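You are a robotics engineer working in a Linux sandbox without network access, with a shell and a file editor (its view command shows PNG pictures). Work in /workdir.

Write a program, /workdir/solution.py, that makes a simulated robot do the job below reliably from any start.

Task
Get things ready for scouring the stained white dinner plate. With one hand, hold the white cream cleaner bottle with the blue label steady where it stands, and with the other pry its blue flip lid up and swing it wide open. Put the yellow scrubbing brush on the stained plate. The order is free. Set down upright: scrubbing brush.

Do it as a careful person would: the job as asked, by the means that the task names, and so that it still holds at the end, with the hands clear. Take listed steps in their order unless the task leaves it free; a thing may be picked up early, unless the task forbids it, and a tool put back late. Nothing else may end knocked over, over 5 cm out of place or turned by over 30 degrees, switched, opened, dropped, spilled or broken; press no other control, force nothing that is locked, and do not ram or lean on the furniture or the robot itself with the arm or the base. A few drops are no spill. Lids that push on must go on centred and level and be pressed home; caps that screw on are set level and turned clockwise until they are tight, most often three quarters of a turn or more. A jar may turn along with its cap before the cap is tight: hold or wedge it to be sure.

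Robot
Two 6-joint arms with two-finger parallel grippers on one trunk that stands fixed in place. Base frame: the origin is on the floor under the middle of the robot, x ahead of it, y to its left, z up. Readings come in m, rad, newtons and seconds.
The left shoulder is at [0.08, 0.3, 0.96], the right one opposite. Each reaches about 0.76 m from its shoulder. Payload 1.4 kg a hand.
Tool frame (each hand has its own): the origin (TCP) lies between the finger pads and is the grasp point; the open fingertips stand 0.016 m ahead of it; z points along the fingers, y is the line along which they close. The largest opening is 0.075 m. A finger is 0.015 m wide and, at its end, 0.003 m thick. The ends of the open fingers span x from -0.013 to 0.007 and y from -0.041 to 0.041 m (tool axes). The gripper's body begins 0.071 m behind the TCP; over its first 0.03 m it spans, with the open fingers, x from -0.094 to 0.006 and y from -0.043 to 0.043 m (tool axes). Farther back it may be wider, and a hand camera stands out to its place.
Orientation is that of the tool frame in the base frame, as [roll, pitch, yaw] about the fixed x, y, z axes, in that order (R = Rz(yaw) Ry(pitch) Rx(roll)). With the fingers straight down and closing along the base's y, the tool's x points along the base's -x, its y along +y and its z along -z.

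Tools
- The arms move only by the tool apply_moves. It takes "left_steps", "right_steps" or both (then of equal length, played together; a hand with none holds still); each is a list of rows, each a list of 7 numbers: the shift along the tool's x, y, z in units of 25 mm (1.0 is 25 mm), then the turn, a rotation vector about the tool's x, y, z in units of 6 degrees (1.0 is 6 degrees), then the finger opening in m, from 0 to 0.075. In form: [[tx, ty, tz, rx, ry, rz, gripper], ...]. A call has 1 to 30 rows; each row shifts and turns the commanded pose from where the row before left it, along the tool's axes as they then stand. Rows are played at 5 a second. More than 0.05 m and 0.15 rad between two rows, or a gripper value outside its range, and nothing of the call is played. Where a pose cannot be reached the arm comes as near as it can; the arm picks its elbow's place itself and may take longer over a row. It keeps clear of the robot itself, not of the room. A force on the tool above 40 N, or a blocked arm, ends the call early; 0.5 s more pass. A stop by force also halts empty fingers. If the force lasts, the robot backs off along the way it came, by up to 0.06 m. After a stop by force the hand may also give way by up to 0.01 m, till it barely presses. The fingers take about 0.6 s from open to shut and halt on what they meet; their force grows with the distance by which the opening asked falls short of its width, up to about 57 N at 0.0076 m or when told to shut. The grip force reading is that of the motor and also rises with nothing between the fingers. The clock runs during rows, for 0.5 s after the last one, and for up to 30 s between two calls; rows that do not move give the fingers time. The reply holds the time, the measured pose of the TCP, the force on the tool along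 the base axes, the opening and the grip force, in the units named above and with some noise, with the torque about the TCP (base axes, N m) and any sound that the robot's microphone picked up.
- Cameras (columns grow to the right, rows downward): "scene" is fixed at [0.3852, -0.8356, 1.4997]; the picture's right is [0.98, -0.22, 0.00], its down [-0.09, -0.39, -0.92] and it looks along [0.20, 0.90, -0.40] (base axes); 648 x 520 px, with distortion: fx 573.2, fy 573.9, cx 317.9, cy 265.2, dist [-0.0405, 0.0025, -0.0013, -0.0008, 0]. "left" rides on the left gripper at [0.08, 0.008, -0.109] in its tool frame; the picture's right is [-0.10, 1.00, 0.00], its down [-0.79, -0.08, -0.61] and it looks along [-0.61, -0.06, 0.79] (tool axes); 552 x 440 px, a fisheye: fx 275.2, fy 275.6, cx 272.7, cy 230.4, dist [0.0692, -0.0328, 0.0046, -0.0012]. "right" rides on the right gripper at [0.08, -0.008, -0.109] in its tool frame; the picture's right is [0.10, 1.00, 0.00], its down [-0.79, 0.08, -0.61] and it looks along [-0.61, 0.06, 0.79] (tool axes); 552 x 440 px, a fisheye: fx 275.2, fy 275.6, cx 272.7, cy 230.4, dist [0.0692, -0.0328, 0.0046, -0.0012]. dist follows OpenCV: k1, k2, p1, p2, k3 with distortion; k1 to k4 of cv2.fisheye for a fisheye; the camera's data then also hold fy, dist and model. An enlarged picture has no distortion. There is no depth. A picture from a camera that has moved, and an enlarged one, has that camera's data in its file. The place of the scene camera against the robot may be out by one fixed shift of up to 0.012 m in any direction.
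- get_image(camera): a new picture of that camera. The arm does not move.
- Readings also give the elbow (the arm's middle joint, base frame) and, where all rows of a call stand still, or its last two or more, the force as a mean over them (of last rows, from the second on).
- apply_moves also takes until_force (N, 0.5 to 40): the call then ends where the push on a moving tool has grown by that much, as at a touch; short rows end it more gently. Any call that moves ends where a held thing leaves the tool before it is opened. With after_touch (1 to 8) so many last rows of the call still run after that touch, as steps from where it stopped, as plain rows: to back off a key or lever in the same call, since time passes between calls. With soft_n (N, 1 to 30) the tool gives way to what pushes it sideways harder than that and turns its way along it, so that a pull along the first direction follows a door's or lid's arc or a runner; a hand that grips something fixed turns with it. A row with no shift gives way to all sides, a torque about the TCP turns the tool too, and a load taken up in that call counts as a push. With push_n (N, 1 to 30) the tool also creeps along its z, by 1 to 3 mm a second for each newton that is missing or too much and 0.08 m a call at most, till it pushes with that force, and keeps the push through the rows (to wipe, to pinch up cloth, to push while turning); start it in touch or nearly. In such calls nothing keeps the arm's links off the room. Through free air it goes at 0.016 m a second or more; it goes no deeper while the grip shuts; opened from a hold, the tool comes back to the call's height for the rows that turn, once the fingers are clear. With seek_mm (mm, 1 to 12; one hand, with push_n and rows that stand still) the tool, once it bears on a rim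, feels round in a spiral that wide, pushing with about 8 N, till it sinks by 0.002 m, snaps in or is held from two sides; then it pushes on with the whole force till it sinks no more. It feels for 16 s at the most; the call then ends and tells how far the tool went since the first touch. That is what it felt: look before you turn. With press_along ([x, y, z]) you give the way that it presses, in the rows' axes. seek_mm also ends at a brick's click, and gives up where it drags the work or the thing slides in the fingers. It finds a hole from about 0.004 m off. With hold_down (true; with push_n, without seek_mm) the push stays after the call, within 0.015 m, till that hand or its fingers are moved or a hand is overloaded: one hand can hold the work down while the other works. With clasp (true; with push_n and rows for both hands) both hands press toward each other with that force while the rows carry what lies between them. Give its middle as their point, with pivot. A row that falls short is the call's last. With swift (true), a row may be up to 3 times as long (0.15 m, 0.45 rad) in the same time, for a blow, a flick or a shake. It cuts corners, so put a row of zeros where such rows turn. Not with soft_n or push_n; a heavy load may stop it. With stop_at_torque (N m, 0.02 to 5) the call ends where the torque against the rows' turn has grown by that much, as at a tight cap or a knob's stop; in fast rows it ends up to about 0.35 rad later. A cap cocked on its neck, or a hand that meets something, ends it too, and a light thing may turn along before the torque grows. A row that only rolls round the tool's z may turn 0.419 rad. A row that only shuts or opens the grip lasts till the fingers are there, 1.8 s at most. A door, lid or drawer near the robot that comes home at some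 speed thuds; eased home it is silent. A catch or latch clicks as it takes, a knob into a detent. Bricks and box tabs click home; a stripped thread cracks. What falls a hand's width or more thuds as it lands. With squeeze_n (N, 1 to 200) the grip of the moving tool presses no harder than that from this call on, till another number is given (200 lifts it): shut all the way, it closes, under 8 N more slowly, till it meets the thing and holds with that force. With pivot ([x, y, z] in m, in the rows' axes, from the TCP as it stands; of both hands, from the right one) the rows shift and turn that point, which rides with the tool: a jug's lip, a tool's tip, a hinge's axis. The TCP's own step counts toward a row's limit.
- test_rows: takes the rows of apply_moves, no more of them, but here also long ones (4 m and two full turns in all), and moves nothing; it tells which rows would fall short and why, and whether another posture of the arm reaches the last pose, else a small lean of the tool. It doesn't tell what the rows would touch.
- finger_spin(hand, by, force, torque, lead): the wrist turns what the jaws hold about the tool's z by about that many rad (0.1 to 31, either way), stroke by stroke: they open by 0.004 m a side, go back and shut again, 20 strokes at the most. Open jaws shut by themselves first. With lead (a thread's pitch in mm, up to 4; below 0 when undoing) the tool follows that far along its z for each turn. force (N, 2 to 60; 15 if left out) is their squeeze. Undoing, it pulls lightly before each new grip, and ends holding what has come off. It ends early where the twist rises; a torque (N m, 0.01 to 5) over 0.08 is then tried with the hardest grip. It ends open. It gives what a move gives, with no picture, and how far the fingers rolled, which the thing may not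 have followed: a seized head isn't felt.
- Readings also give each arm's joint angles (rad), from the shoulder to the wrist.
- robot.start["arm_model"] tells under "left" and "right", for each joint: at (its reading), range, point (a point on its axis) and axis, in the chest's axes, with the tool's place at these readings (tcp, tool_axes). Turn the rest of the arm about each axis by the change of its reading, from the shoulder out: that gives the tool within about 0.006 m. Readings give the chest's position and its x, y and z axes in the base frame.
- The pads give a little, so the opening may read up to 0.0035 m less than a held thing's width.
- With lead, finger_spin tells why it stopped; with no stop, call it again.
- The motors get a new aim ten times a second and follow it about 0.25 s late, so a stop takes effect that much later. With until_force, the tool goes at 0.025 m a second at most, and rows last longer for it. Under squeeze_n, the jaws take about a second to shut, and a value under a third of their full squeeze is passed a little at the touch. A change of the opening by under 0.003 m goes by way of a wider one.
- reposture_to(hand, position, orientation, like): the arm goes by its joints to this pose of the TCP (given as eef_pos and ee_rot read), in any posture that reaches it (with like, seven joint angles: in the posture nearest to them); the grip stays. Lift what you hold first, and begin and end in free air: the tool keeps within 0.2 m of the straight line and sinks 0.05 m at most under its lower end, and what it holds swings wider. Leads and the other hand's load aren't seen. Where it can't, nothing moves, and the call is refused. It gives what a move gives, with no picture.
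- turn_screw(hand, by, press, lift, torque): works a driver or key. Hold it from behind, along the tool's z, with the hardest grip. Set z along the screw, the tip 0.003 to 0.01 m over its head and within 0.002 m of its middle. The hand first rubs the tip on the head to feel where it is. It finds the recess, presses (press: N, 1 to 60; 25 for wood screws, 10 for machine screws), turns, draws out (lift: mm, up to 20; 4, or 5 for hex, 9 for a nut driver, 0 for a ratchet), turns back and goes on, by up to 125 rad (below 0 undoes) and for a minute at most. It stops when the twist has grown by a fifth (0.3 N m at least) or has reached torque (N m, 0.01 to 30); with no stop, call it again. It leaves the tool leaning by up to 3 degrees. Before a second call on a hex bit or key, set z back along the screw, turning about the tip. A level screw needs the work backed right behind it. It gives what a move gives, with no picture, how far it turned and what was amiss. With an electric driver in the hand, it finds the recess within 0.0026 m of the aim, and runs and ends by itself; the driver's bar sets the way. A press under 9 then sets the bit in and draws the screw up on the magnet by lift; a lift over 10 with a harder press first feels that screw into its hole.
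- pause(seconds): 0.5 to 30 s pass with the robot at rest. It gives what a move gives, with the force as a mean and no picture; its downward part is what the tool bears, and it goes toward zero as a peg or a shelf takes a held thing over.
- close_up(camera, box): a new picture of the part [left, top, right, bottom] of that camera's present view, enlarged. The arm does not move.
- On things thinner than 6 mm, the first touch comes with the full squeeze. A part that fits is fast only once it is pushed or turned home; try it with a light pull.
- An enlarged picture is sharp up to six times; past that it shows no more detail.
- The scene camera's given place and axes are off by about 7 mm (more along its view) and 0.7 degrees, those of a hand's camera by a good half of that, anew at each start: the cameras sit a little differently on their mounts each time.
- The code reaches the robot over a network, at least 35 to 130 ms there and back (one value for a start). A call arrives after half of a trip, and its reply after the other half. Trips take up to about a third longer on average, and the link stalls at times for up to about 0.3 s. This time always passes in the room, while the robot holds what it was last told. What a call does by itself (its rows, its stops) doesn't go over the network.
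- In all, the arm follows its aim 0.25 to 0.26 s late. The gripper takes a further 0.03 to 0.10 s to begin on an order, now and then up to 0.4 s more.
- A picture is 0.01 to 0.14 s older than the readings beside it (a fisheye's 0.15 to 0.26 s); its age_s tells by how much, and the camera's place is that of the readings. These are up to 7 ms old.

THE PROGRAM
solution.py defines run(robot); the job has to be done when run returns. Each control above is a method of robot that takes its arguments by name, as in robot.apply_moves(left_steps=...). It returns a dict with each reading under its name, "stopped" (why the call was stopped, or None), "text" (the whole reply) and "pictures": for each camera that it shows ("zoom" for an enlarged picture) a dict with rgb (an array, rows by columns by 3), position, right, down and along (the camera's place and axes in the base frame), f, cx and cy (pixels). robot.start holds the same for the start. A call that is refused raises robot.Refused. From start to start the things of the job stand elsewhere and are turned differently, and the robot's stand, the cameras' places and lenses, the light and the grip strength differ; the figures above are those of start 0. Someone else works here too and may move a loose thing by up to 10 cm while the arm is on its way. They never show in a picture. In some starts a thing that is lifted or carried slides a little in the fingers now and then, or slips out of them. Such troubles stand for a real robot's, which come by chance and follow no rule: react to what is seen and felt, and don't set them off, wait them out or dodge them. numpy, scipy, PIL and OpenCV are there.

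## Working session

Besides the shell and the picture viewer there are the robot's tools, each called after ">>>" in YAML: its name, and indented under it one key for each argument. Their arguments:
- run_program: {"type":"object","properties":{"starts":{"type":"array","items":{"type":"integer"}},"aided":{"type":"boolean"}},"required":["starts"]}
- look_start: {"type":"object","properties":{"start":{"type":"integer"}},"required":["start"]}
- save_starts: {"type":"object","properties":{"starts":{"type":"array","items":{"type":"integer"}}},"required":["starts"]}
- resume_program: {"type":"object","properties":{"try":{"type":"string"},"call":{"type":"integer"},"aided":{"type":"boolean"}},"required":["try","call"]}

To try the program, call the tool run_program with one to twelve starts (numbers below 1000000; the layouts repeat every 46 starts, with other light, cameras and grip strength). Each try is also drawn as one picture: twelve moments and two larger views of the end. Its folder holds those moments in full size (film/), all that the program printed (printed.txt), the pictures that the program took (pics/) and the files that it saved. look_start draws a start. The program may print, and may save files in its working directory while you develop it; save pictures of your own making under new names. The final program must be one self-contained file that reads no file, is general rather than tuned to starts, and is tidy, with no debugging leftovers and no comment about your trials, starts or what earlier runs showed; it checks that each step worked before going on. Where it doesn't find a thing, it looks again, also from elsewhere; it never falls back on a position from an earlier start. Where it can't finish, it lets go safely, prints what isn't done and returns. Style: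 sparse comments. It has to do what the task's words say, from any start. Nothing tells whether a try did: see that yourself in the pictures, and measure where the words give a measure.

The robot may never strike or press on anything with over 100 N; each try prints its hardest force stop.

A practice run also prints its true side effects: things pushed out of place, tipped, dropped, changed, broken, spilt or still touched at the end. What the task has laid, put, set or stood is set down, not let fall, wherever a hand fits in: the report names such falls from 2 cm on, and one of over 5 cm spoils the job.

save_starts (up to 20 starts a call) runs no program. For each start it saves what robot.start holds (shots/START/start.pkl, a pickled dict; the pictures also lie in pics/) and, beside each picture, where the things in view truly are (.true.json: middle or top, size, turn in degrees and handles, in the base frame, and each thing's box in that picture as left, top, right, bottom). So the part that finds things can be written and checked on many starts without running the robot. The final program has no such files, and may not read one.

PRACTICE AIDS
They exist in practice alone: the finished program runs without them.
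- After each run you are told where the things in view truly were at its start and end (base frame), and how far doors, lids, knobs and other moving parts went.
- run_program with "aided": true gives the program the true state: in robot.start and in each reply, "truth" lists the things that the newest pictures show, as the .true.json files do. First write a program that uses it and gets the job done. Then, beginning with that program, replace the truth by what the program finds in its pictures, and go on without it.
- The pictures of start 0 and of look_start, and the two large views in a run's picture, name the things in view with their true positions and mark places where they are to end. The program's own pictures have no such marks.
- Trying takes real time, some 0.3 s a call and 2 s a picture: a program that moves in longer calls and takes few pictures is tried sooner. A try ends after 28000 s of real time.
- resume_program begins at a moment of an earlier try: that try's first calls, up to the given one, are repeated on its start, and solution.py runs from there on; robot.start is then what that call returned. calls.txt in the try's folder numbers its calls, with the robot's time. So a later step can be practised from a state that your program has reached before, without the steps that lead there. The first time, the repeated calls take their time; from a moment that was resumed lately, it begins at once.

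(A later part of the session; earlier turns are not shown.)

```bash
cd /workdir && wc -l src/*.py && cat src/2_plan.py
```

```text
  450 src/1_vision.py
  288 src/2_plan.py
  434 src/3_robot.py
 1172 total


# ---------------------------------------------------------------- arms and plans

UPPER, FORE, WRIST, BEND = 0.264, 0.2521, 0.074, 13.8
TCP = np.array([0.0435, 0, 0.1666])
LOWEST, HIGHEST = np.array([-147, -88, 0, -88, -88, -118]), np.array([147, 118, 175, 88, 88, 118])
OPEN, STANDOFF, LIFT = 0.075, 0.09, 0.058
PRY_HEIGHTS = 0.0025, 0.0045, 0.001, 0.006


def tool(heading, tilt):
    """Fingers toward the heading, tilted down, closing level."""
    return spin(Z, heading) @ spin(Y, 90 + np.asarray(tilt))


def trunk(side):
    return np.array([0.06, 0.3 * side, 0.96])


def posture(side, T):
    """Joint angles (degrees) for tool poses, and how much (m) the arm has in hand there."""
    x, y, z = (T[..., :3, k] for k in range(3))
    w = apply(T, -TCP)[..., 0, :] - trunk(side)
    out = unit(w * [1, 1, 0])
    pitch = (np.arctan2((z * out).sum(-1), z[..., 2]) + 1) % (2 * np.pi) - 1
    r, h = (w * out).sum(-1) - 0.02 - WRIST * np.sin(pitch), w[..., 2] - WRIST * np.cos(pitch)
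    elbow = np.arccos(np.clip((r * r + h * h - UPPER ** 2 - FORE ** 2) / (2 * UPPER * FORE), -1, 1))
    lean = np.arctan2(r, h) - np.arctan2(FORE * np.sin(elbow), UPPER + FORE * np.cos(elbow))
    axis = out * np.cos(pitch)[..., None] - Z * np.sin(pitch)[..., None]
    swivel = np.arcsin(np.clip((z * np.cross(Z, out)).sum(-1), -1, 1))
    roll = np.arctan2(-(y * axis).sum(-1), (x * axis).sum(-1))
    q = np.stack([np.arctan2(w[..., 1], w[..., 0]), lean, elbow, pitch - lean - elbow, swivel, roll], -1)
    q = np.degrees(q) + [0, 0, BEND, -BEND, 0, 0]
    return q, np.minimum(UPPER + FORE - np.hypot(r, h), 0.002 * np.minimum(q - LOWEST, HIGHEST - q).min(-1))


def links(side, q):
    """Frames of the forearm, the wrist and the tool."""
    q = np.moveaxis(q, -1, 0)
    shoulder = shift(trunk(side)) @ spin(Z, q[0]) @ shift(0.02 * X) @ spin(Y, q[1])
    forearm = shoulder @ shift(UPPER * Z) @ spin(Y, q[2] - BEND)
    wrist = forearm @ shift(FORE * Z) @ spin(Y, q[3] + BEND) @ shift(WRIST * Z)
    return forearm, wrist, wrist @ spin(X, -q[4]) @ spin(Z, q[5]) @ shift(TCP)


FOREARM = np.array([[0, 0, z, 0.045] for z in np.linspace(0, FORE, 5)])
MOTORS = np.array([[0, 0, 0, 0.038], [-0.07, 0, 0, 0.04]])
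PALM = np.array([[x, y, -0.086, 0.019] for x in (-0.077, -0.044, -0.011) for y in (-0.03, 0, 0.03)]
                + [[-0.0435, 0, -0.125, 0.033], [0.02, 0, -0.115, 0.014]]
                + [[0.05, 0, -0.115, 0.012], [0.08, 0, -0.109, 0.022]])
SIGHTLINE = np.linspace([0.07, 0, -0.095, 0], [0.015, 0, -0.02, 0], 8)
FINGER = [(0.009, 0.006, 1), (-0.012, 0.008, 2), (-0.036, 0.012, 3), (-0.06, 0.015, 4)]


def limbs(side, q, opening=None):
    """Balls that fill an arm; without an opening, the fingers are left out."""
    fingers = [[0.005 - r - 0.8 * (0.009 - z) * k / max(n - 1, 1), s * (opening / 2 + r), z, r]
               for z, r, n in FINGER for k in range(n) for s in (-1, 1) if opening is not None]
    shapes = FOREARM, MOTORS, np.vstack([PALM] + fingers)
    return np.concatenate([carried(T, balls) for T, balls in zip(links(side, q), shapes)], -2)


def gap(balls, others):
    flat = balls.reshape(-1, 4)
    nearest = (cdist(flat[:, :3], others[:, :3]) - others[:, 3]).min(1) - flat[:, 3]
    return nearest.reshape(balls.shape[:-1]).min(-1)


def headroom(balls):
    return (balls[..., 2] - balls[..., 3]).min(-1) - COUNTER


def unease(room, wanted):
    """No cost with the wanted room to spare, 1 with a third of it, and steeply more below."""
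    return (np.maximum(1 - room / wanted, 0) * 1.5) ** 2 + 2000 * np.maximum(0.004 - room, 0)


def strain(side, T, opening, obstacles, target=None):
    """Cost of tool poses. The fingers alone may touch the target."""
    q, slack = posture(side, T)
    cost, near = unease(slack, 0.03), slack > -0.01
    cost = np.where(near, cost, cost + 100)
    if near.any():
        body = limbs(side, q[near], opening)
        cost[near] += unease(headroom(body), 0.025)
        cost[near] += unease(gap(body, obstacles), 0.035)
        if target is not None:
            cost[near] += unease(gap(body[:, :len(FOREARM) + len(MOTORS) + len(PALM)], target), 0.015)
    return cost


def grid(*values):
    return np.array(list(product(*values)), float).T


def route(side, start, goal, opening, obstacles):
    """Tool poses along the cheapest of many two-leg paths of the joints."""
    a, b = posture(side, np.stack([start, goal]))[0]
    detours = np.random.default_rng(0).normal(size=(150, 6)) * [15, 20, 20, 20, 10, 0] * np.c_[np.linspace(0, 1.5, 150)]
    via, t = ((a + b) / 2 + detours)[:, None], np.c_[np.linspace(0, 1, 11)[1:]]
    q = np.concatenate([a + (via - a) * t, via + (b - via) * t], 1)
    body, poses = limbs(side, q, opening), links(side, q)[2]
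    cost = unease(gap(body, obstacles), 0.08) + unease(headroom(body), 0.05)
    cost += unease(0.002 * np.minimum(q - LOWEST - [0, 0, BEND, 0, 0, 0], HIGHEST - q).min(-1), 0.02)
    cost += unease(poses[..., 0, 3] - 0.15, 0.05) + unease(1.45 - body[..., 2].max(-1), 0.05)
    return poses[np.argmin(cost.mean(1) + 0.003 * norm(detours, axis=1))]


def reachable(side, T):
    return shift(max(0.003 - posture(side, T)[1], 0) * unit(trunk(side) - T[:3, 3])) @ T


def difference(a, b):
    """Shift and turn (degrees) from pose a to pose b, in a's axes."""
    d = inv(a) @ b
    return d[:3, 3], np.degrees(Rotation.from_matrix(d[:3, :3]).as_rotvec())


def between(a, b, share):
    """The pose that lies this share of the way from a to b."""
    T = shift(a[:3, 3] + share * (b - a)[..., :3, 3])
    turn = Rotation.from_matrix(a[:3, :3].T @ b[..., :3, :3]).as_rotvec()
    T[..., :3, :3] = a[:3, :3] @ Rotation.from_rotvec(share * turn).as_matrix()
    return T


def backed(T, distance, rise=0.0):
    """The pose drawn back along the fingers, but never downward."""
    return shift(rise * Z - distance * unit(np.minimum(T[..., :3, 2], [1, 1, 0]))) @ T


Grips = namedtuple("Grips", "poses costs opening")  # tool poses in the brush's frame
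Carry = namedtuple("Carry", "cost side grip opening spot", defaults=[None] * 4)


def astride():
    """Over the handle of a standing brush."""
    tilts = 16, 20, 25, 30, 37, 45, 55, 68
    end, roll, tilt, offset = grid((0, 180), range(-36, 37, 12), tilts, (0, 0.016, 0.032))
    poses = shift(BRUSH.bar) @ spin(Z, end) @ along(-X, offset) @ spin(X, roll) @ shift(-0.004 * Z) @ tool(0, tilt)
    return Grips(poses, 20 * offset + abs(tilt - 37) / 60 + (roll / 20) ** 2, 0.06)


def looped(brush, point, leans, opening):
    """With one finger in the loop of a fallen brush; the finger's flare must pass the handle's legs."""
    way, (skew, lean, roll) = np.sign(brush[6]), grid(range(-63, 64, 9), leans, (-90, 90))
    poses = shift(np.multiply(point, [1, way, 1])) @ spin(X, way * lean) @ tool(skew - 90 * way, 0) @ spin(Z, roll)
    costs = (skew / 45) ** 2 + ((lean - 5) / 20) ** 2 + 100 * (way * poses[:, 1, 0] > 0.5)
    return Grips(poses @ shift(-0.008 * Z), costs, opening)


def pick_costs(side, brush, grips, obstacles):
    picks = BRUSH.pose(brush) @ grips.poses
    cost = grips.costs + strain(side, picks, grips.opening, obstacles[side], BRUSH.solid(brush))
    return cost + 0.5 * strain(side, backed(picks, STANDOFF, 0.02), grips.opening, obstacles[side])


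def plan_carry(brush, grips, spots, extra, obstacles):
    """The best hand, grip and spot to set the brush on."""
    goals, plans = np.stack([BRUSH.pose(spot) for spot in spots]), [Carry(np.inf)]
    for side in (1, -1):
        cost = pick_costs(side, brush, grips, obstacles)
        for k in np.flatnonzero(cost < min(20, cost.min() + 8)):
            grip = grips.poses[k]
            pick, drops = BRUSH.pose(brush) @ grip, goals @ grip
            way = shift(LIFT * Z) @ np.stack([between(pick, drops, share) for share in (0.15, 0.35, 0.6, 0.8, 1)])
            swept = carried(way @ inv(grip), BRUSH.balls)
            total = unease(np.minimum(gap(swept, obstacles[side]), headroom(swept)), 0.025)
            total = (total + 0.5 * strain(side, way, 0.03, obstacles[side])).max(0)
            total += cost[k] + extra + 0.5 * strain(side, drops, 0.03, obstacles[side])
            plans.append(Carry(total.min(), side, grip, grips.opening, spots[total.argmin()]))
    return min(plans, key=lambda plan: plan.cost)


def plate_spots(plate, swings):
    """Spots on the plate, the brush's length toward the nearer arm, and their costs."""
    outward = unit(min((plate[:2] - trunk(side)[:2] for side in (1, -1)), key=norm))
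    swing, end, short = grid(swings, (0, 180), np.linspace(0, 0.05, 6))
    spots = [[*(plate[:2] - distance * outward), COUNTER + 0.011, 0, 0, azimuth(outward) + turn, 0]
             for distance, turn in zip(short, swing + end)]
    return np.array(spots), (short / 0.02) ** 2 + abs(swing) / 100


def counter_spots(brush, origin, turns, roll, obstacles):
    """Spots near the brush or where it first stood, within easy reach but off the counter's edge, and their costs."""
    places = [brush[:2]] + [origin[:2]] * int(norm((origin - brush)[:2]) > 0.05)
    spots = np.array([[np.clip(0.55, x - 0.06, x + 0.02), y + aside, COUNTER, 0, 0, brush[5] + turn, roll]
                      for (x, y), aside, turn in product(places, (0, -0.07, 0.07), turns)])
    room = gap(np.stack([BRUSH.solid(spot) for spot in spots]), np.vstack(list(obstacles.values())))
    return spots, 3 + 10 * norm((spots - brush)[:, :2], axis=1) + unease(room, 0.05)


def plan_placing(brush, plate, origin, obstacles):
    """The carry to the plate or, where no grip suits both ends, to a spot that turns the brush for it."""
    grips = astride()
    direct = plan_carry(brush, grips, *plate_spots(plate, range(-30, 31, 10)), obstacles)
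    if direct.cost < 6:
        return direct
    spots, costs = counter_spots(brush, origin, (-90, -60, -30, 30, 60, 90), 0, obstacles)
    costs += [plan_carry(spot, grips, *plate_spots(plate, [0]), obstacles).cost for spot in spots]
    return min(direct, plan_carry(brush, grips, spots, costs, obstacles), key=lambda plan: plan.cost)


def plan_righting(brush, origin, obstacles):
    """Stands a fallen brush up by its handle or, where that cannot be had, first shifts it by its block."""
    handle, block = looped(brush, BRUSH.bar, (0, 10, 20), 0.04), looped(brush, BRUSH.block, (-30, -15, 0, 15), 0.066)
    direct = plan_carry(brush, handle, *counter_spots(brush, origin, range(0, 360, 20), 0, obstacles), obstacles)
    if direct.cost < 9:
        return direct
    spots, costs = counter_spots(brush, origin, range(0, 360, 30), brush[6], obstacles)
    costs += [3 + 2 * min(pick_costs(side, spot, handle, obstacles).min() for side in (1, -1)) for spot in spots]
    return min(direct, plan_carry(brush, block, spots, costs, obstacles), key=lambda plan: plan.cost)


def pinches(angle, heading, tilt, height=0.0025):
    """Tool poses, in the bottle's frame, that take the lid by its sides; a shut one just above the seam."""
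    if angle < 15:
        return CAP.swing(angle) @ shift(height * Z) @ tool(heading, tilt) @ shift([-0.0055, 0, -0.004])
    return shift(apply(CAP.swing(angle), 0.005 * Z)[0] + 0.002 * Z) @ tool(heading, tilt) @ shift(-0.002 * Z)


def plan_stroke(side, bottle, obstacles, holder):
    """Gives (cost, heading and tilt in the bottle's frame, the degrees to swing)."""
    obstacles = np.vstack([obstacles, holder + [0, 0, 0, 0.008]])
    facing, skew, tilt = grid((90, -90), range(-40, 41, 8), range(-30, 61, 6))
    start, plans = pinches(bottle[6], facing + skew, tilt), []
    cost = (skew / 25) ** 2 + strain(side, frame(bottle) @ start, 0.06, obstacles, BOTTLE.solid(bottle))
    cost += 0.3 * strain(side, backed(frame(bottle) @ start, STANDOFF, 0.02), 0.06, obstacles)
    sightline = carried(frame(bottle) @ start, SIGHTLINE)
    cost += unease(np.maximum(gap(sightline, holder) + 0.02, 0.004), 0.04) * (4 if bottle[6] < 15 else 1)
    worst = 0
    for turn in (12, 24, 36):
        ends = frame(bottle) @ CAP.swing(turn) @ start
        worst = np.maximum(worst, strain(side, ends, 0.04, obstacles, BOTTLE.solid(bottle)))
        middle = tilt + np.sign(facing) * turn / 2
        total = cost + worst + ((middle - 10) / 40) ** 2 + (36 / turn - 1) * (2 if bottle[6] < 15 else 1)
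        k = total.argmin()
        plans.append((total[k], facing[k] + skew[k], tilt[k], turn))
    return min(plans)


def bottle_grips():
    """Tool poses in the bottle's frame and their costs: across its flat body or, from any side, round its shoulder."""
    end, skew, tilt, height, depth = grid((0, 180), range(-21, 22, 7), (4, 12, 20), (-0.11, -0.09), (0.002, 0.016))
    body = along(Z, height) @ tool(end + skew, tilt) @ along(-Z, depth)
    costs = (skew / 12) ** 2 + 30 * depth * (1 + abs(skew) / 4) + abs(tilt - 12) / 40
    heading, tilt, depth = grid(range(0, 360, 12), (-26, -18, -10), (0.002, 0.008))
    shoulder = shift(-0.03 * Z) @ tool(heading, tilt) @ along(-Z, depth)
    return np.vstack([body, shoulder]), np.r_[costs, 4 + 60 * depth]


GRIPS, GRIP_COSTS = bottle_grips()


def grip_costs(side, bottle, obstacles):
    holds = frame(bottle) @ GRIPS
    cost = GRIP_COSTS + strain(side, holds, 0.06, obstacles, BOTTLE.solid(bottle))
    cost += 0.5 * unease(posture(side, holds @ shift(0.01 * Z))[1], 0.005) * (GRIPS[:, 2, 3] > -0.06)
    return cost + 0.5 * strain(side, backed(holds, STANDOFF, 0.02), OPEN, obstacles)


def plan_hold(bottle, obstacles):
    """Gives (cost, side, grip) of the hold that leaves the other hand the most room at the lid."""
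    best = 30, None, None
    for side in (1, -1):
        cost = grip_costs(side, bottle, obstacles)
        for k in np.argsort(cost)[:40]:
            total, holder = cost[k], limbs(side, posture(side, frame(bottle) @ GRIPS[k])[0], 0.05)
            for angle, weight in ((0, 1), (112, 0.5), (60, 0.5)):
                if total < best[0]:
                    total += weight * plan_stroke(-side, np.r_[bottle[:6], angle], obstacles, holder)[0]
            if total < best[0]:
                best = total, side, GRIPS[k]
    return best


def nearest_reachable(bottle, obstacles, to_beat):
    """The place nearest to the bottle's own where both hands can work on it with ease, if it is worth the move."""
    far = max((1, -1), key=lambda side: norm(bottle[:3] - trunk(side)))
    best = to_beat, None
    for distance in (0.02, 0.035, 0.05, 0.07, 0.1, 0.14):
        x = np.r_[bottle[:2] + distance * unit((trunk(far) - bottle[:3])[:2]), bottle[2:]]
        penalty = 4 + 150 * distance
        if penalty < best[0]:
            cost, side, _ = plan_hold(x, obstacles)
            best = (cost + penalty, x) if side and cost + penalty < best[0] else best
    return best[1]
```

```bash
cd /workdir && cat src/3_robot.py | head -420
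```

```text
# ---------------------------------------------------------------- the robot

class Trouble(Exception):
    """A step did not work."""


class Camera:
    def __init__(self, robot, name):
        self.robot, self.name, self.lens, self.error = robot, name, None, np.zeros(3)

    def view(self, pose, points=None, margin=0.0):
        """The whole picture, or an enlarged one round the points. The pose is that of what carries the camera."""
        error = pose[:3, :3] @ self.error
        if points is None or self.lens is None:
            view = View(self.robot.get_image(camera=self.name)["pictures"][self.name], error)
            self.lens = view.moved(inv(pose))
            if points is None:
                return view
        box = self.lens.moved(pose).box(points, margin)
        return View(self.robot.close_up(camera=self.name, box=box)["pictures"]["zoom"], error)


class Arm:
    def __init__(self, robot, side):
        self.robot, self.side, self.name = robot, side, "left" if side > 0 else "right"
        self.camera = Camera(robot, self.name)
        self.rest = shift([0.27, 0.3 * side, 1.15]) @ tool(-25 * side, 48)
        self.aside = shift([0.22, 0.52 * side, 1.28]) @ tool(60 * side, -15)
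        self.read(robot.start)
        self.aim, self.bias = self.pose, np.eye(4)  # the commanded pose is bias @ aim
        self.jaw, self.wide, self.exit = OPEN, OPEN, None

    def read(self, reply):
        self.pose = shift(reply[self.name + "_eef_pos"])
        self.pose[:3, :3] = Rotation.from_euler("xyz", reply[self.name + "_ee_rot"]).as_matrix()
        self.opening = reply[self.name + "_opening"]

    def view(self, points=None, margin=0.0):
        return self.camera.view(self.pose, points, margin)

    def solid(self):
        return limbs(self.side, posture(self.side, self.pose)[0], self.opening)

    def play(self, rows, **options):
        for k in range(0, len(rows), 30):
            reply = self.robot.apply_moves(**{self.name + "_steps": rows[k:k + 30]}, **options)
            self.read(reply)
            if reply["stopped"] or any("out of reach" in key for key in reply):
                self.aim, self.bias = self.pose, np.eye(4)
                if reply["stopped"]:
                    raise Trouble(f"the {self.name} hand was stopped: {reply['stopped']}")
                return

    def move(self, *poses, step=0.012, turn=4.0):
        rows = []
        for goal in (reachable(self.side, T) for T in poses):
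            offset, rotation = difference(self.aim, goal)
            n = int(max(norm(offset) / step, norm(rotation) / turn)) + 1
            shifts = offset / n @ spin(rotation, np.arange(n) / n)[:, :3, :3]
            rows += [[*(row / 0.025), *(rotation / n / 6), self.jaw] for row in shifts]
            self.aim = goal
        self.play(np.array(rows).tolist())

    def jaws(self, opening, squeeze=200):
        self.jaw, self.wide = opening, opening or self.wide
        self.play([[0, 0, 0, 0, 0, 0, opening]] * 3, squeeze_n=squeeze)

    def settle(self, goal):
        """Goes there, shakes off the joints' friction and makes up for the rest, without bearing on anything."""
        for _ in range(3):
            goal = reachable(self.side, goal)
            q = posture(self.side, goal)[0]
            sway = np.outer([1, -0.9, 0.75, -0.6, 0.45, -0.3, 0.15, 0, 0], [0.8, 0.8, -1.1, 1.4, -1.8, 2.2])
            self.move(goal)
            self.move(*links(self.side, q + sway)[2], step=0.04, turn=8)
            command = self.bias @ self.aim
            stretch = (command - self.pose)[:3, 3]
            self.aim = shift(max(norm(stretch) - 0.022, 0) * unit(stretch)) @ self.pose
            self.bias = command @ inv(self.aim)
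            offset, rotation = difference(self.pose, goal)
            if norm(offset) < 0.002 and norm(rotation) < 1.5:
                return

    def route(self, goal, obstacles):
        return route(self.side, self.aim, reachable(self.side, goal), self.opening, obstacles)

    def travel(self, *poses):
        """Moves fast and comes to rest, since a picture is older than its readings."""
        self.move(*poses, poses[-1], poses[-1], step=0.035, turn=8)

    def carry(self, *poses):
        """Goes from pose to pose, making up for how far the arm sags."""
        for pose in poses:
            self.move(shift(0.9 * (self.aim - self.pose)[2, 3] * Z) @ pose, step=0.02)

    def lower(self):
        """Goes down till what the hand holds bears on something."""
        for _ in range(14):
            before = self.pose[2, 3]
            self.move(shift(-0.01 * Z) @ self.aim, step=0.005)
            if before - self.pose[2, 3] < 0.005 and self.pose[2, 3] - self.aim[2, 3] > 0.012:
                break
        self.move(shift((self.pose[2, 3] - self.aim[2, 3] - 0.003) * Z) @ self.aim)

    def prepare(self):
        """Rises clear of the counter and checks its camera against its own fingertips."""
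        x, y, z = self.pose[:3, 3]
        self.travel(shift([min(x, 0.27), y, max(z, 0.93)]) @ tool(0, 80), shift([0.26, y, max(z, 1.05)]) @ tool(0, 65),
                    self.rest, shift([0.27, 0.38 * self.side, 1.25]) @ tool(15 * self.side, 10))
        for pose in (self.aside, self.aside @ spin(Y, -20), self.aside @ spin(X, 25 * self.side)):
            self.travel(pose)
            error = mount_error(self.view(apply(self.pose, FINGERTIPS), 0.028).moved(inv(self.pose)))
            if error is not None:
                self.camera.error = error
                break
        self.travel(self.rest)


class Job:
    def __init__(self, robot):
        self.arms = {side: Arm(robot, side) for side in (1, -1)}
        self.scene = Camera(robot, "scene")
        self.known, self.holder, self.home, self.origin = {}, None, None, None
        self.set_down, self.lid_touched, self.failed_pries, self.alarms = False, False, 0, 0

    def obstacles(self, side=None, but=None):
        things = [thing.solid(x) for thing, x in self.known.items() if thing is not but]
        return np.vstack(things + ([self.arms[-side].solid()] if side else []))

    # ------------------------------------------------------------ looking

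    def lookouts(self):
        """The fixed camera, the hands' cameras, then all again with the arms elsewhere."""
        yield self.scene, np.eye(4)
        for arm in self.arms.values():
            yield arm.camera, arm.pose
        for arm in self.arms.values():
            arm.exit = 0.0, 0.0
            arm.travel(arm.aside)
            yield self.scene, np.eye(4)
            for heading in (0, -50):
                arm.travel(arm.rest, shift(arm.rest[:3, 3]) @ tool(heading * arm.side, 58))
                yield arm.camera, arm.pose
            self.withdraw(arm)

    def look(self, thing, camera, pose):
        """The quality and the parameters of the thing's best fit from one lookout."""
        fixed, best = camera is self.scene, (0.0, None)
        lean = 1 if fixed and thing is not BRUSH else 4
        spread = [0.1, 0.1, 0.012 if fixed else 0.03, lean, lean, 10, 0.2]
        last = [self.known[thing]] if thing in self.known else []
        for x in last + candidates(camera.view(pose), thing):
            x = np.r_[x[:6], (last or [x])[0][6:]]
            view = camera.view(pose, thing.corners(x), 0.06)
            for y, doubt in thing.stances(x):
                quality, y = locate(view, thing, turned(y, thing.yaws), 0.04, spread)
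                quality = quality * thing.whole(view, y) - doubt - 0.01 * max(norm(y[3:5]) - 10, 0)
                best = max(best, (quality, y), key=lambda item: item[0])
                if best[0] > 0.8:
                    break
            if best[0] > SURE:
                break
        quality, x = best
        if quality > LIKELY and thing is PLATE and fixed:
            camera.error[2] += COUNTER - x[2]
        if quality > LIKELY and thing is BOTTLE and self.lid_touched:
            x[6] = locate_lid(camera.view(pose, x[:3] + 0.01 * Z, 0.07), x, [x[6], *LID_ANGLES])[1][6]
        return best

    def find(self, thing):
        quality, x = 0.0, None
        for n, lookout in enumerate(self.lookouts()):
            quality, x = max((quality, x), self.look(thing, *lookout), key=lambda item: item[0])
            if quality > (SURE if n < 2 else LIKELY):
                break
        for arm in self.arms.values():
            self.withdraw(arm)
        if quality <= LIKELY:
            raise Trouble(f"the {thing.name} is not to be seen")
        if thing is BRUSH and norm(x[3:5]) > 6:  # one end is on the plate
            self.known[thing] = np.r_[x[:2], COUNTER + 0.008, x[3:]]
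        else:
            self.known[thing] = np.r_[standing(thing, x, x[5])[:6], x[6:]]

    def drift(self, thing):
        """How far the fixed camera sees a thing moved since it was found."""
        x = self.known[thing]
        arms = np.vstack([arm.solid() for arm in self.arms.values()])
        view = self.scene.view(np.eye(4), thing.corners(x), 0.11).hide(arms, x[:3])
        guesses = turned(x, x[5] + np.array([0, -20, 20]))
        quality, now = locate(view, thing, guesses, 0.11, [0.1, 0.1, 0.004, 1, 1, 10, 0.2])
        moved = (now - x)[:3] * [1, 1, 0]
        return moved * (quality > 0.72 and norm(moved) > 0.025)

    def expect(self, thing):
        """Breaks off if the thing has been moved; after a few such alarms, the hand's own sight decides."""
        if self.alarms < 3 and self.drift(thing).any():
            self.alarms += 1
            if thing is BOTTLE:
                self.home = None
            raise Trouble(f"the {thing.name} has been moved")

    def hand_view(self, arm, x, points, margin):
        view = arm.view(points, margin)
        return view if self.holder is None else view.hide(carried(frame(x), self.holder) + [0, 0, 0, 0.004], x[:3])

    def sight(self, arm, thing, x, radius):
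        """The thing's parameters as this hand sees them."""
        view = self.hand_view(arm, x, thing.corners(x), radius + 0.01)
        spread = [radius / 2] * 3 + ([4, 4, 5, 0.2] if radius > 0.03 else [1.5, 1.5, 2, 0.2])
        guesses = [x] + [np.r_[x[:3] + d, x[3:]] for d in product((-radius / 4, radius / 4), repeat=3)]
        quality, seen = locate(view, thing, guesses, radius, spread)
        if quality < 0.3:
            raise Trouble(f"the {arm.name} hand does not see the {thing.name} where it was")
        return seen

    def sight_lid(self, arm, x, angles):
        view = self.hand_view(arm, x, CAP.corners(x), 0.022)
        quality, seen = locate_lid(view, x, angles)
        if quality < 0.7 and self.lid_touched:
            quality, seen = locate_lid(view, x, [*angles, *LID_ANGLES])
        if quality < 0.4:
            raise Trouble(f"the {arm.name} hand does not see the lid")
        self.known[BOTTLE][6] = seen[6]
        return seen

    # ------------------------------------------------------------ coming and going

    def approach(self, arm, thing, grip, loose=True):
        """Brings the open fingers to a grip, by sight; gives the thing's parameters as this hand sees them."""
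        x, arm.exit = self.known[thing], (0.0, 0.0)
        path = arm.route(backed(thing.pose(x) @ grip, STANDOFF, 0.02), self.obstacles(arm.side))
        for leg in (path[:13], path[13:]):
            arm.travel(*leg)
            if loose:
                self.expect(thing)
        x = self.sight(arm, thing, x, 0.05)
        for distance in (0.07, 0.035, 0):
            arm.exit = STANDOFF - distance, 0.02
            arm.settle(backed(thing.pose(x) @ grip, distance))
            if distance:
                x = self.sight(arm, thing, x, 0.015)
        return x

    def withdraw(self, arm):
        if arm.exit is not None:
            distance, rise = arm.exit
            arm.jaws(arm.wide)
            arm.move(backed(arm.aim, distance / 2), backed(arm.aim, distance, rise))
            arm.exit = 0.0, 0.0
            arm.travel(*arm.route(arm.rest, self.obstacles(arm.side)))
            arm.exit = None

    # ------------------------------------------------------------ the brush

    def brush_placed(self):
        brush = self.known[BRUSH]
        return norm(brush[:2] - self.known[PLATE][:2]) < 0.06 and norm(brush[3:5]) < 15 and BRUSH.upright(brush)

    def place_brush(self):
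        """One carry of the brush: onto the plate, or a step toward that."""
        brush, self.set_down = self.known[BRUSH], False
        if self.origin is None:
            self.origin = brush
        obstacles = {side: self.obstacles(side, BRUSH) for side in self.arms}
        if BRUSH.upright(brush):
            plan = plan_placing(brush, self.known[PLATE], self.origin, obstacles)
        else:
            plan = plan_righting(brush, self.origin, obstacles)
        if plan.cost > 40:
            raise Trouble("the brush or the plate is out of reach")
        arm = self.arms[plan.side]
        arm.jaws(plan.opening)
        seen = self.approach(arm, BRUSH, plan.grip)
        if BRUSH.upright(brush):
            arm.exit = 0.02, 0.07
        arm.jaws(0)
        if not 0.013 < arm.opening < plan.opening - 0.012:
            raise Trouble("the fingers missed the brush")
        try:
            self.carry_brush(arm, plan.grip, plan.spot, seen[2] - brush[2])
        finally:
            if arm.opening > 0.012:
                arm.lower()
            held = arm.pose @ inv(plan.grip)
            self.known[BRUSH] = standing(BRUSH, apply(held, BRUSH.middle)[0], azimuth(held[:3, 0]))
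        self.set_down = True

    def carry_brush(self, arm, grip, spot, height_error):
        """Brings the held brush over the spot and corrects by what the fixed camera sees."""
        start, drop = shift(LIFT * Z) @ arm.aim, BRUSH.pose(spot) @ grip
        end = BRUSH.pose(spot) @ inv(BRUSH.pose(self.known[BRUSH])) @ start
        end[:3, 3] = drop[:3, 3] + (height_error + COUNTER + LIFT - spot[2]) * Z
        arm.carry(start, *(between(start, end, share) for share in np.linspace(0, 1, 8)))
        arm.settle(end)
        drift = self.drift(PLATE) if spot[2] > COUNTER else np.zeros(3)
        x = np.r_[spot[:3] + (arm.pose - drop)[:3, 3], spot[3:]]
        view = self.scene.view(np.eye(4), BRUSH.corners(x), 0.06)
        quality, found = locate(view, BRUSH, [x], 0.05, [0.02, 0.02, 0.02, 5, 5, 6, 0.2])
        miss = spot[:3] + drift - (found if quality > 0.5 else x)[:3]
        arm.settle(shift(miss * [1, 1, 0]) @ arm.aim)

    # ------------------------------------------------------------ the bottle

    def lid_open(self):
        return self.known[BOTTLE][6] > 120

    def grasp_bottle(self, arm, grip):
        arm.jaws(OPEN)
        seen = self.sight(arm, BOTTLE, self.approach(arm, BOTTLE, grip), 0.01)
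        arm.settle(frame(seen) @ grip)
        if self.home is None:
            self.home = self.known[BOTTLE].copy()
        arm.jaws(0, 40)
        if not 0.03 < arm.opening < 0.072:
            raise Trouble("the fingers missed the bottle")
        return seen

    def slide_bottle(self, goal):
        bottle, obstacles = self.known[BOTTLE], self.obstacles(but=BOTTLE)
        side = min(self.arms, key=lambda side: norm(bottle[:3] - trunk(side)))
        cost = grip_costs(side, bottle, obstacles) + grip_costs(side, goal, obstacles)
        if cost.min() > 40:
            raise Trouble("the bottle is out of reach")
        arm = self.arms[side]
        seen = self.grasp_bottle(arm, GRIPS[cost.argmin()])
        end = frame(seen + goal - bottle) @ inv(frame(seen)) @ arm.pose
        for _ in range(4):
            arm.move(shift((arm.aim - arm.pose)[:3, 3] * [0.9, 0.9, 0]) @ end, step=0.005, turn=2)
        arm.move(shift((arm.pose - end)[:3, 3] * [1, 1, 0]) @ end)
        self.known[BOTTLE] = np.r_[goal[:6], bottle[6]]

    def open_lid(self):
        bottle, obstacles = self.known[BOTTLE], self.obstacles(but=BOTTLE)
        cost, side, grip = plan_hold(bottle, obstacles)
        if side is None or (cost > 12 and self.home is None):
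            goal = nearest_reachable(bottle, obstacles, cost if side else np.inf)
            if goal is not None:
                return self.slide_bottle(goal)
        if side is None:
            raise Trouble("the bottle is out of reach of one hand")
        holder, opener = self.arms[side], self.arms[-side]
        seen = self.grasp_bottle(holder, grip)
        holder.move(shift(-0.015 * Z) @ holder.aim)
        self.holder = carried(inv(frame(seen)), holder.solid())
        try:
            self.swing_lid(opener)
        finally:
            self.holder = None
            self.withdraw(opener)
            holder.move(shift(0.015 * Z) @ holder.aim)

    def swing_lid(self, arm):
        """Pinches the lid by its sides and turns it about its hinge, stroke by stroke, as far as the wrist allows."""
        def stroke(x):
            return plan_stroke(arm.side, x, self.obstacles(but=BOTTLE), carried(frame(x), self.holder))[1:]

        arm.jaws(0.06)
        x = self.approach(arm, BOTTLE, pinches(self.known[BOTTLE][6], *stroke(self.known[BOTTLE])[:2]), loose=False)
        x, idle, lead = self.sight_lid(arm, x, LID_ANGLES if self.lid_touched else [0]), 0, 0.003
        while x[6] < 143 and idle < 4:
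            heading, tilt, turn = stroke(x)
            height = PRY_HEIGHTS[self.failed_pries % len(PRY_HEIGHTS)]
            for _ in range(4):
                pinch = frame(x) @ pinches(x[6], heading, tilt, height)
                offset, rotation = difference(arm.pose, pinch)
                if norm(offset) < (0.0015 if x[6] < 15 else 0.003) and norm(rotation) < 4:
                    break
                arm.settle(pinch)
                x = self.sight_lid(arm, x, [x[6]])
            before, self.lid_touched = x[6], True
            arm.jaws(0, 200 if before < 15 else 10)
            turn = min(turn, 152 - before) if arm.opening > 0.028 else 0
            if turn:
                share = np.linspace(0, 1, 13)[1:]
                onward = (frame(x) @ CAP.swing(before + turn))[:3, 2]  # the lead takes up the arm's play
                arm.move(*(along(onward, lead * share) @ frame(x) @ CAP.swing(turn * share) @ inv(frame(x)) @ arm.aim))
            arm.jaws(0.06)
            x[6] = before + 0.95 * turn
            x = self.sight_lid(arm, x, before + np.linspace(0, turn + 8, 7) if turn else LID_ANGLES)
            lead = min(lead + 0.005 * (before >= 15 and x[6] < before + turn / 2), 0.013)
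            idle += x[6] < before + 5
            self.failed_pries += x[6] < 6

    # ------------------------------------------------------------ the whole

    def survey(self):
        for thing in (PLATE, BOTTLE, BRUSH):
            self.find(thing)

    def bottle_home(self):
        moved = np.zeros(7) if self.home is None else self.known[BOTTLE] - self.home
        return norm(moved[:2]) < 0.028 and abs(wrap(moved[5])) < 18

    def attempt(self, step):
        """Runs a step and brings both hands back; tells whether it met no trouble."""
        fine = True
        for action in [step] + [lambda arm=arm: self.withdraw(arm) for arm in self.arms.values()] * 2:
            try:
                action()
            except (Trouble, self.scene.robot.Refused) as trouble:
                print(trouble)
                fine = False
        return fine

    def work(self):
        goals = ((lambda: self.brush_placed() and self.set_down, self.place_brush, 9),
                 (self.lid_open, self.open_lid, 5),
                 (self.bottle_home, lambda: self.slide_bottle(self.home), 2))
        tries = [0] * len(goals)
        while self.attempt(self.survey) or self.attempt(self.survey):
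            due = [k for k, (done, _, limit) in enumerate(goals) if tries[k] < limit and not done()]
            if not due:
                return True
            tries[due[0]] += 1
            self.attempt(goals[due[0]][1])
        return False
```

```bash
cd /workdir && sed -n 420,440p src/3_robot.py; cat dev/t33.py; cat dev/build.sh; ls dev runs | head -150
```

```text
def run(robot):
    job = Job(robot)
    for arm in job.arms.values():
        job.attempt(arm.prepare)
    if not job.work():
        print("Not done: the things could not all be found, so the job is unfinished or unchecked.")
        return
    if not job.brush_placed():
        print("Not done: the brush does not stand on the plate.")
    if not job.lid_open():
        print("Not done: the bottle's lid is not wide open.")
    if not job.bottle_home():
        print("Not done: the bottle is not back in its place.")
from t32 import *
import time
def ht(G): return 'h%4.0f t%3.0f r%3.0f'%(azimuth(G[:3,2]),np.degrees(np.arcsin(-G[2,2])),np.degrees(np.arcsin(G[2,1]*.99999)))
if sys.argv[1]=='up':
    for s,T in LAY.items():
        b,r,p=(truex(T,k) for k in(BOTTLE,BRUSH,PLATE));t0=time.time();P=plan_placing(r,p,r,obst(b,p))
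        if P.cost>5: print(s,'%.1f'%P.cost,P.side,ht(P.grip),'relay' if P.spot[2]<0.905 else 'sh%.0f'%(1000*norm((P.spot-p)[:2])),'%.1fs'%(time.time()-t0))
else:
    res=[];k=int(sys.argv[1])
    for s,b,p,x,d in F[k::int(sys.argv[2])]:
        r=truex(LAY[s],BRUSH);t0=time.time();P=plan_righting(x,r,obst(b,p));o='%.1f'%P.cost;ok=P.cost<40;two=P.opening==0.066
        if ok and two: P2=plan_righting(P.spot,r,obst(b,p));ok=P2.cost<40 and P2.opening==0.04;o+=' > %.1f w%s'%(P2.cost,P2.opening)
        res.append((ok,two,time.time()-t0))
        if not ok or P.cost>20: print(s,x[:2].round(2),'handle %.0f'%azimuth(BRUSH.pose(x)[:3,2]),'bottle',(b-x)[:2].round(2),'d%.2f'%d,o,flush=True)
    print(len(res),np.mean(res,0),np.max(res,0))
cd /workdir; cat src/[0-9]*.py > solution.py
if [ "$1" != final ]; then cat dev/hook.py >> solution.py; echo "_VERBOSE=${1:-0}" >> solution.py; [ -n "$2" ] && cat $2 >> solution.py; fi; python -c "import ast;ast.parse(open('solution.py').read())"
dev:
a.png
a.txt
b.txt
base.py
botfit.py
brushfit.py
build.sh
capdim.py
data.py
ed.py
exp.py
fallen.pkl
finger_hook.py
fits.sh
hook.py
kin.py
last.sh
lay.py
lay_hook.py
lidlog.py
m.png
mont.py
reach.py
refit.py
roll_hook.py
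sheet0.png
sheet1.png
sheet2.png
sheet3.png
sheet4.png
sheet5.png
sheet6.png
sheet7.png
showlog.py
sum.py
summ.py
t1.py
t10.py
t11.py
t12.py
t13.py
t14.py
t15.py
t16.py
t17.py
t18.py
t19.py
t2.py
t20.py
t21.py
t22.py
t23.py
t24.py
t25.py
t26.py
t26b.py
t27.py
t28.py
t29.py
t3.py
t30.py
t31.py
t32.py
t33.py
t4.py
t5.py
t6.py
t7.py
t8.py
t9.py
util.py
v2.py
vis.py

runs:
002_start1
005_start15
005_start21
005_start4
005_start5
006_start7
007_start7
008_start7
009_start7
010_start7
011_start7
012_start7
013_start7
014_start7
015_start7
016_start7
017_start32
018_start32
019_start32
020_start32
021_start32
022_start32
025_start18
026_start47
026_start48
026_start49
026_start51
026_start52
026_start53
026_start57
026_start60
026_start66
026_start73
026_start74
026_start88
027_start0
028_start0
029_start0
030_start1
030_start10
030_start12
030_start16
030_start21
030_start29
030_start4
030_start8
031_start25
031_start33
031_start38
031_start40
032_start27
032_start29
032_start33
032_start40
032_start7
032_start8
033_start1
033_start27
033_start29
033_start33
033_start4
033_start8
034_start11
034_start13
034_start17
034_start19
034_start22
034_start23
034_start24
034_start9
035_start11
035_start17
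035_start20
035_start26
```

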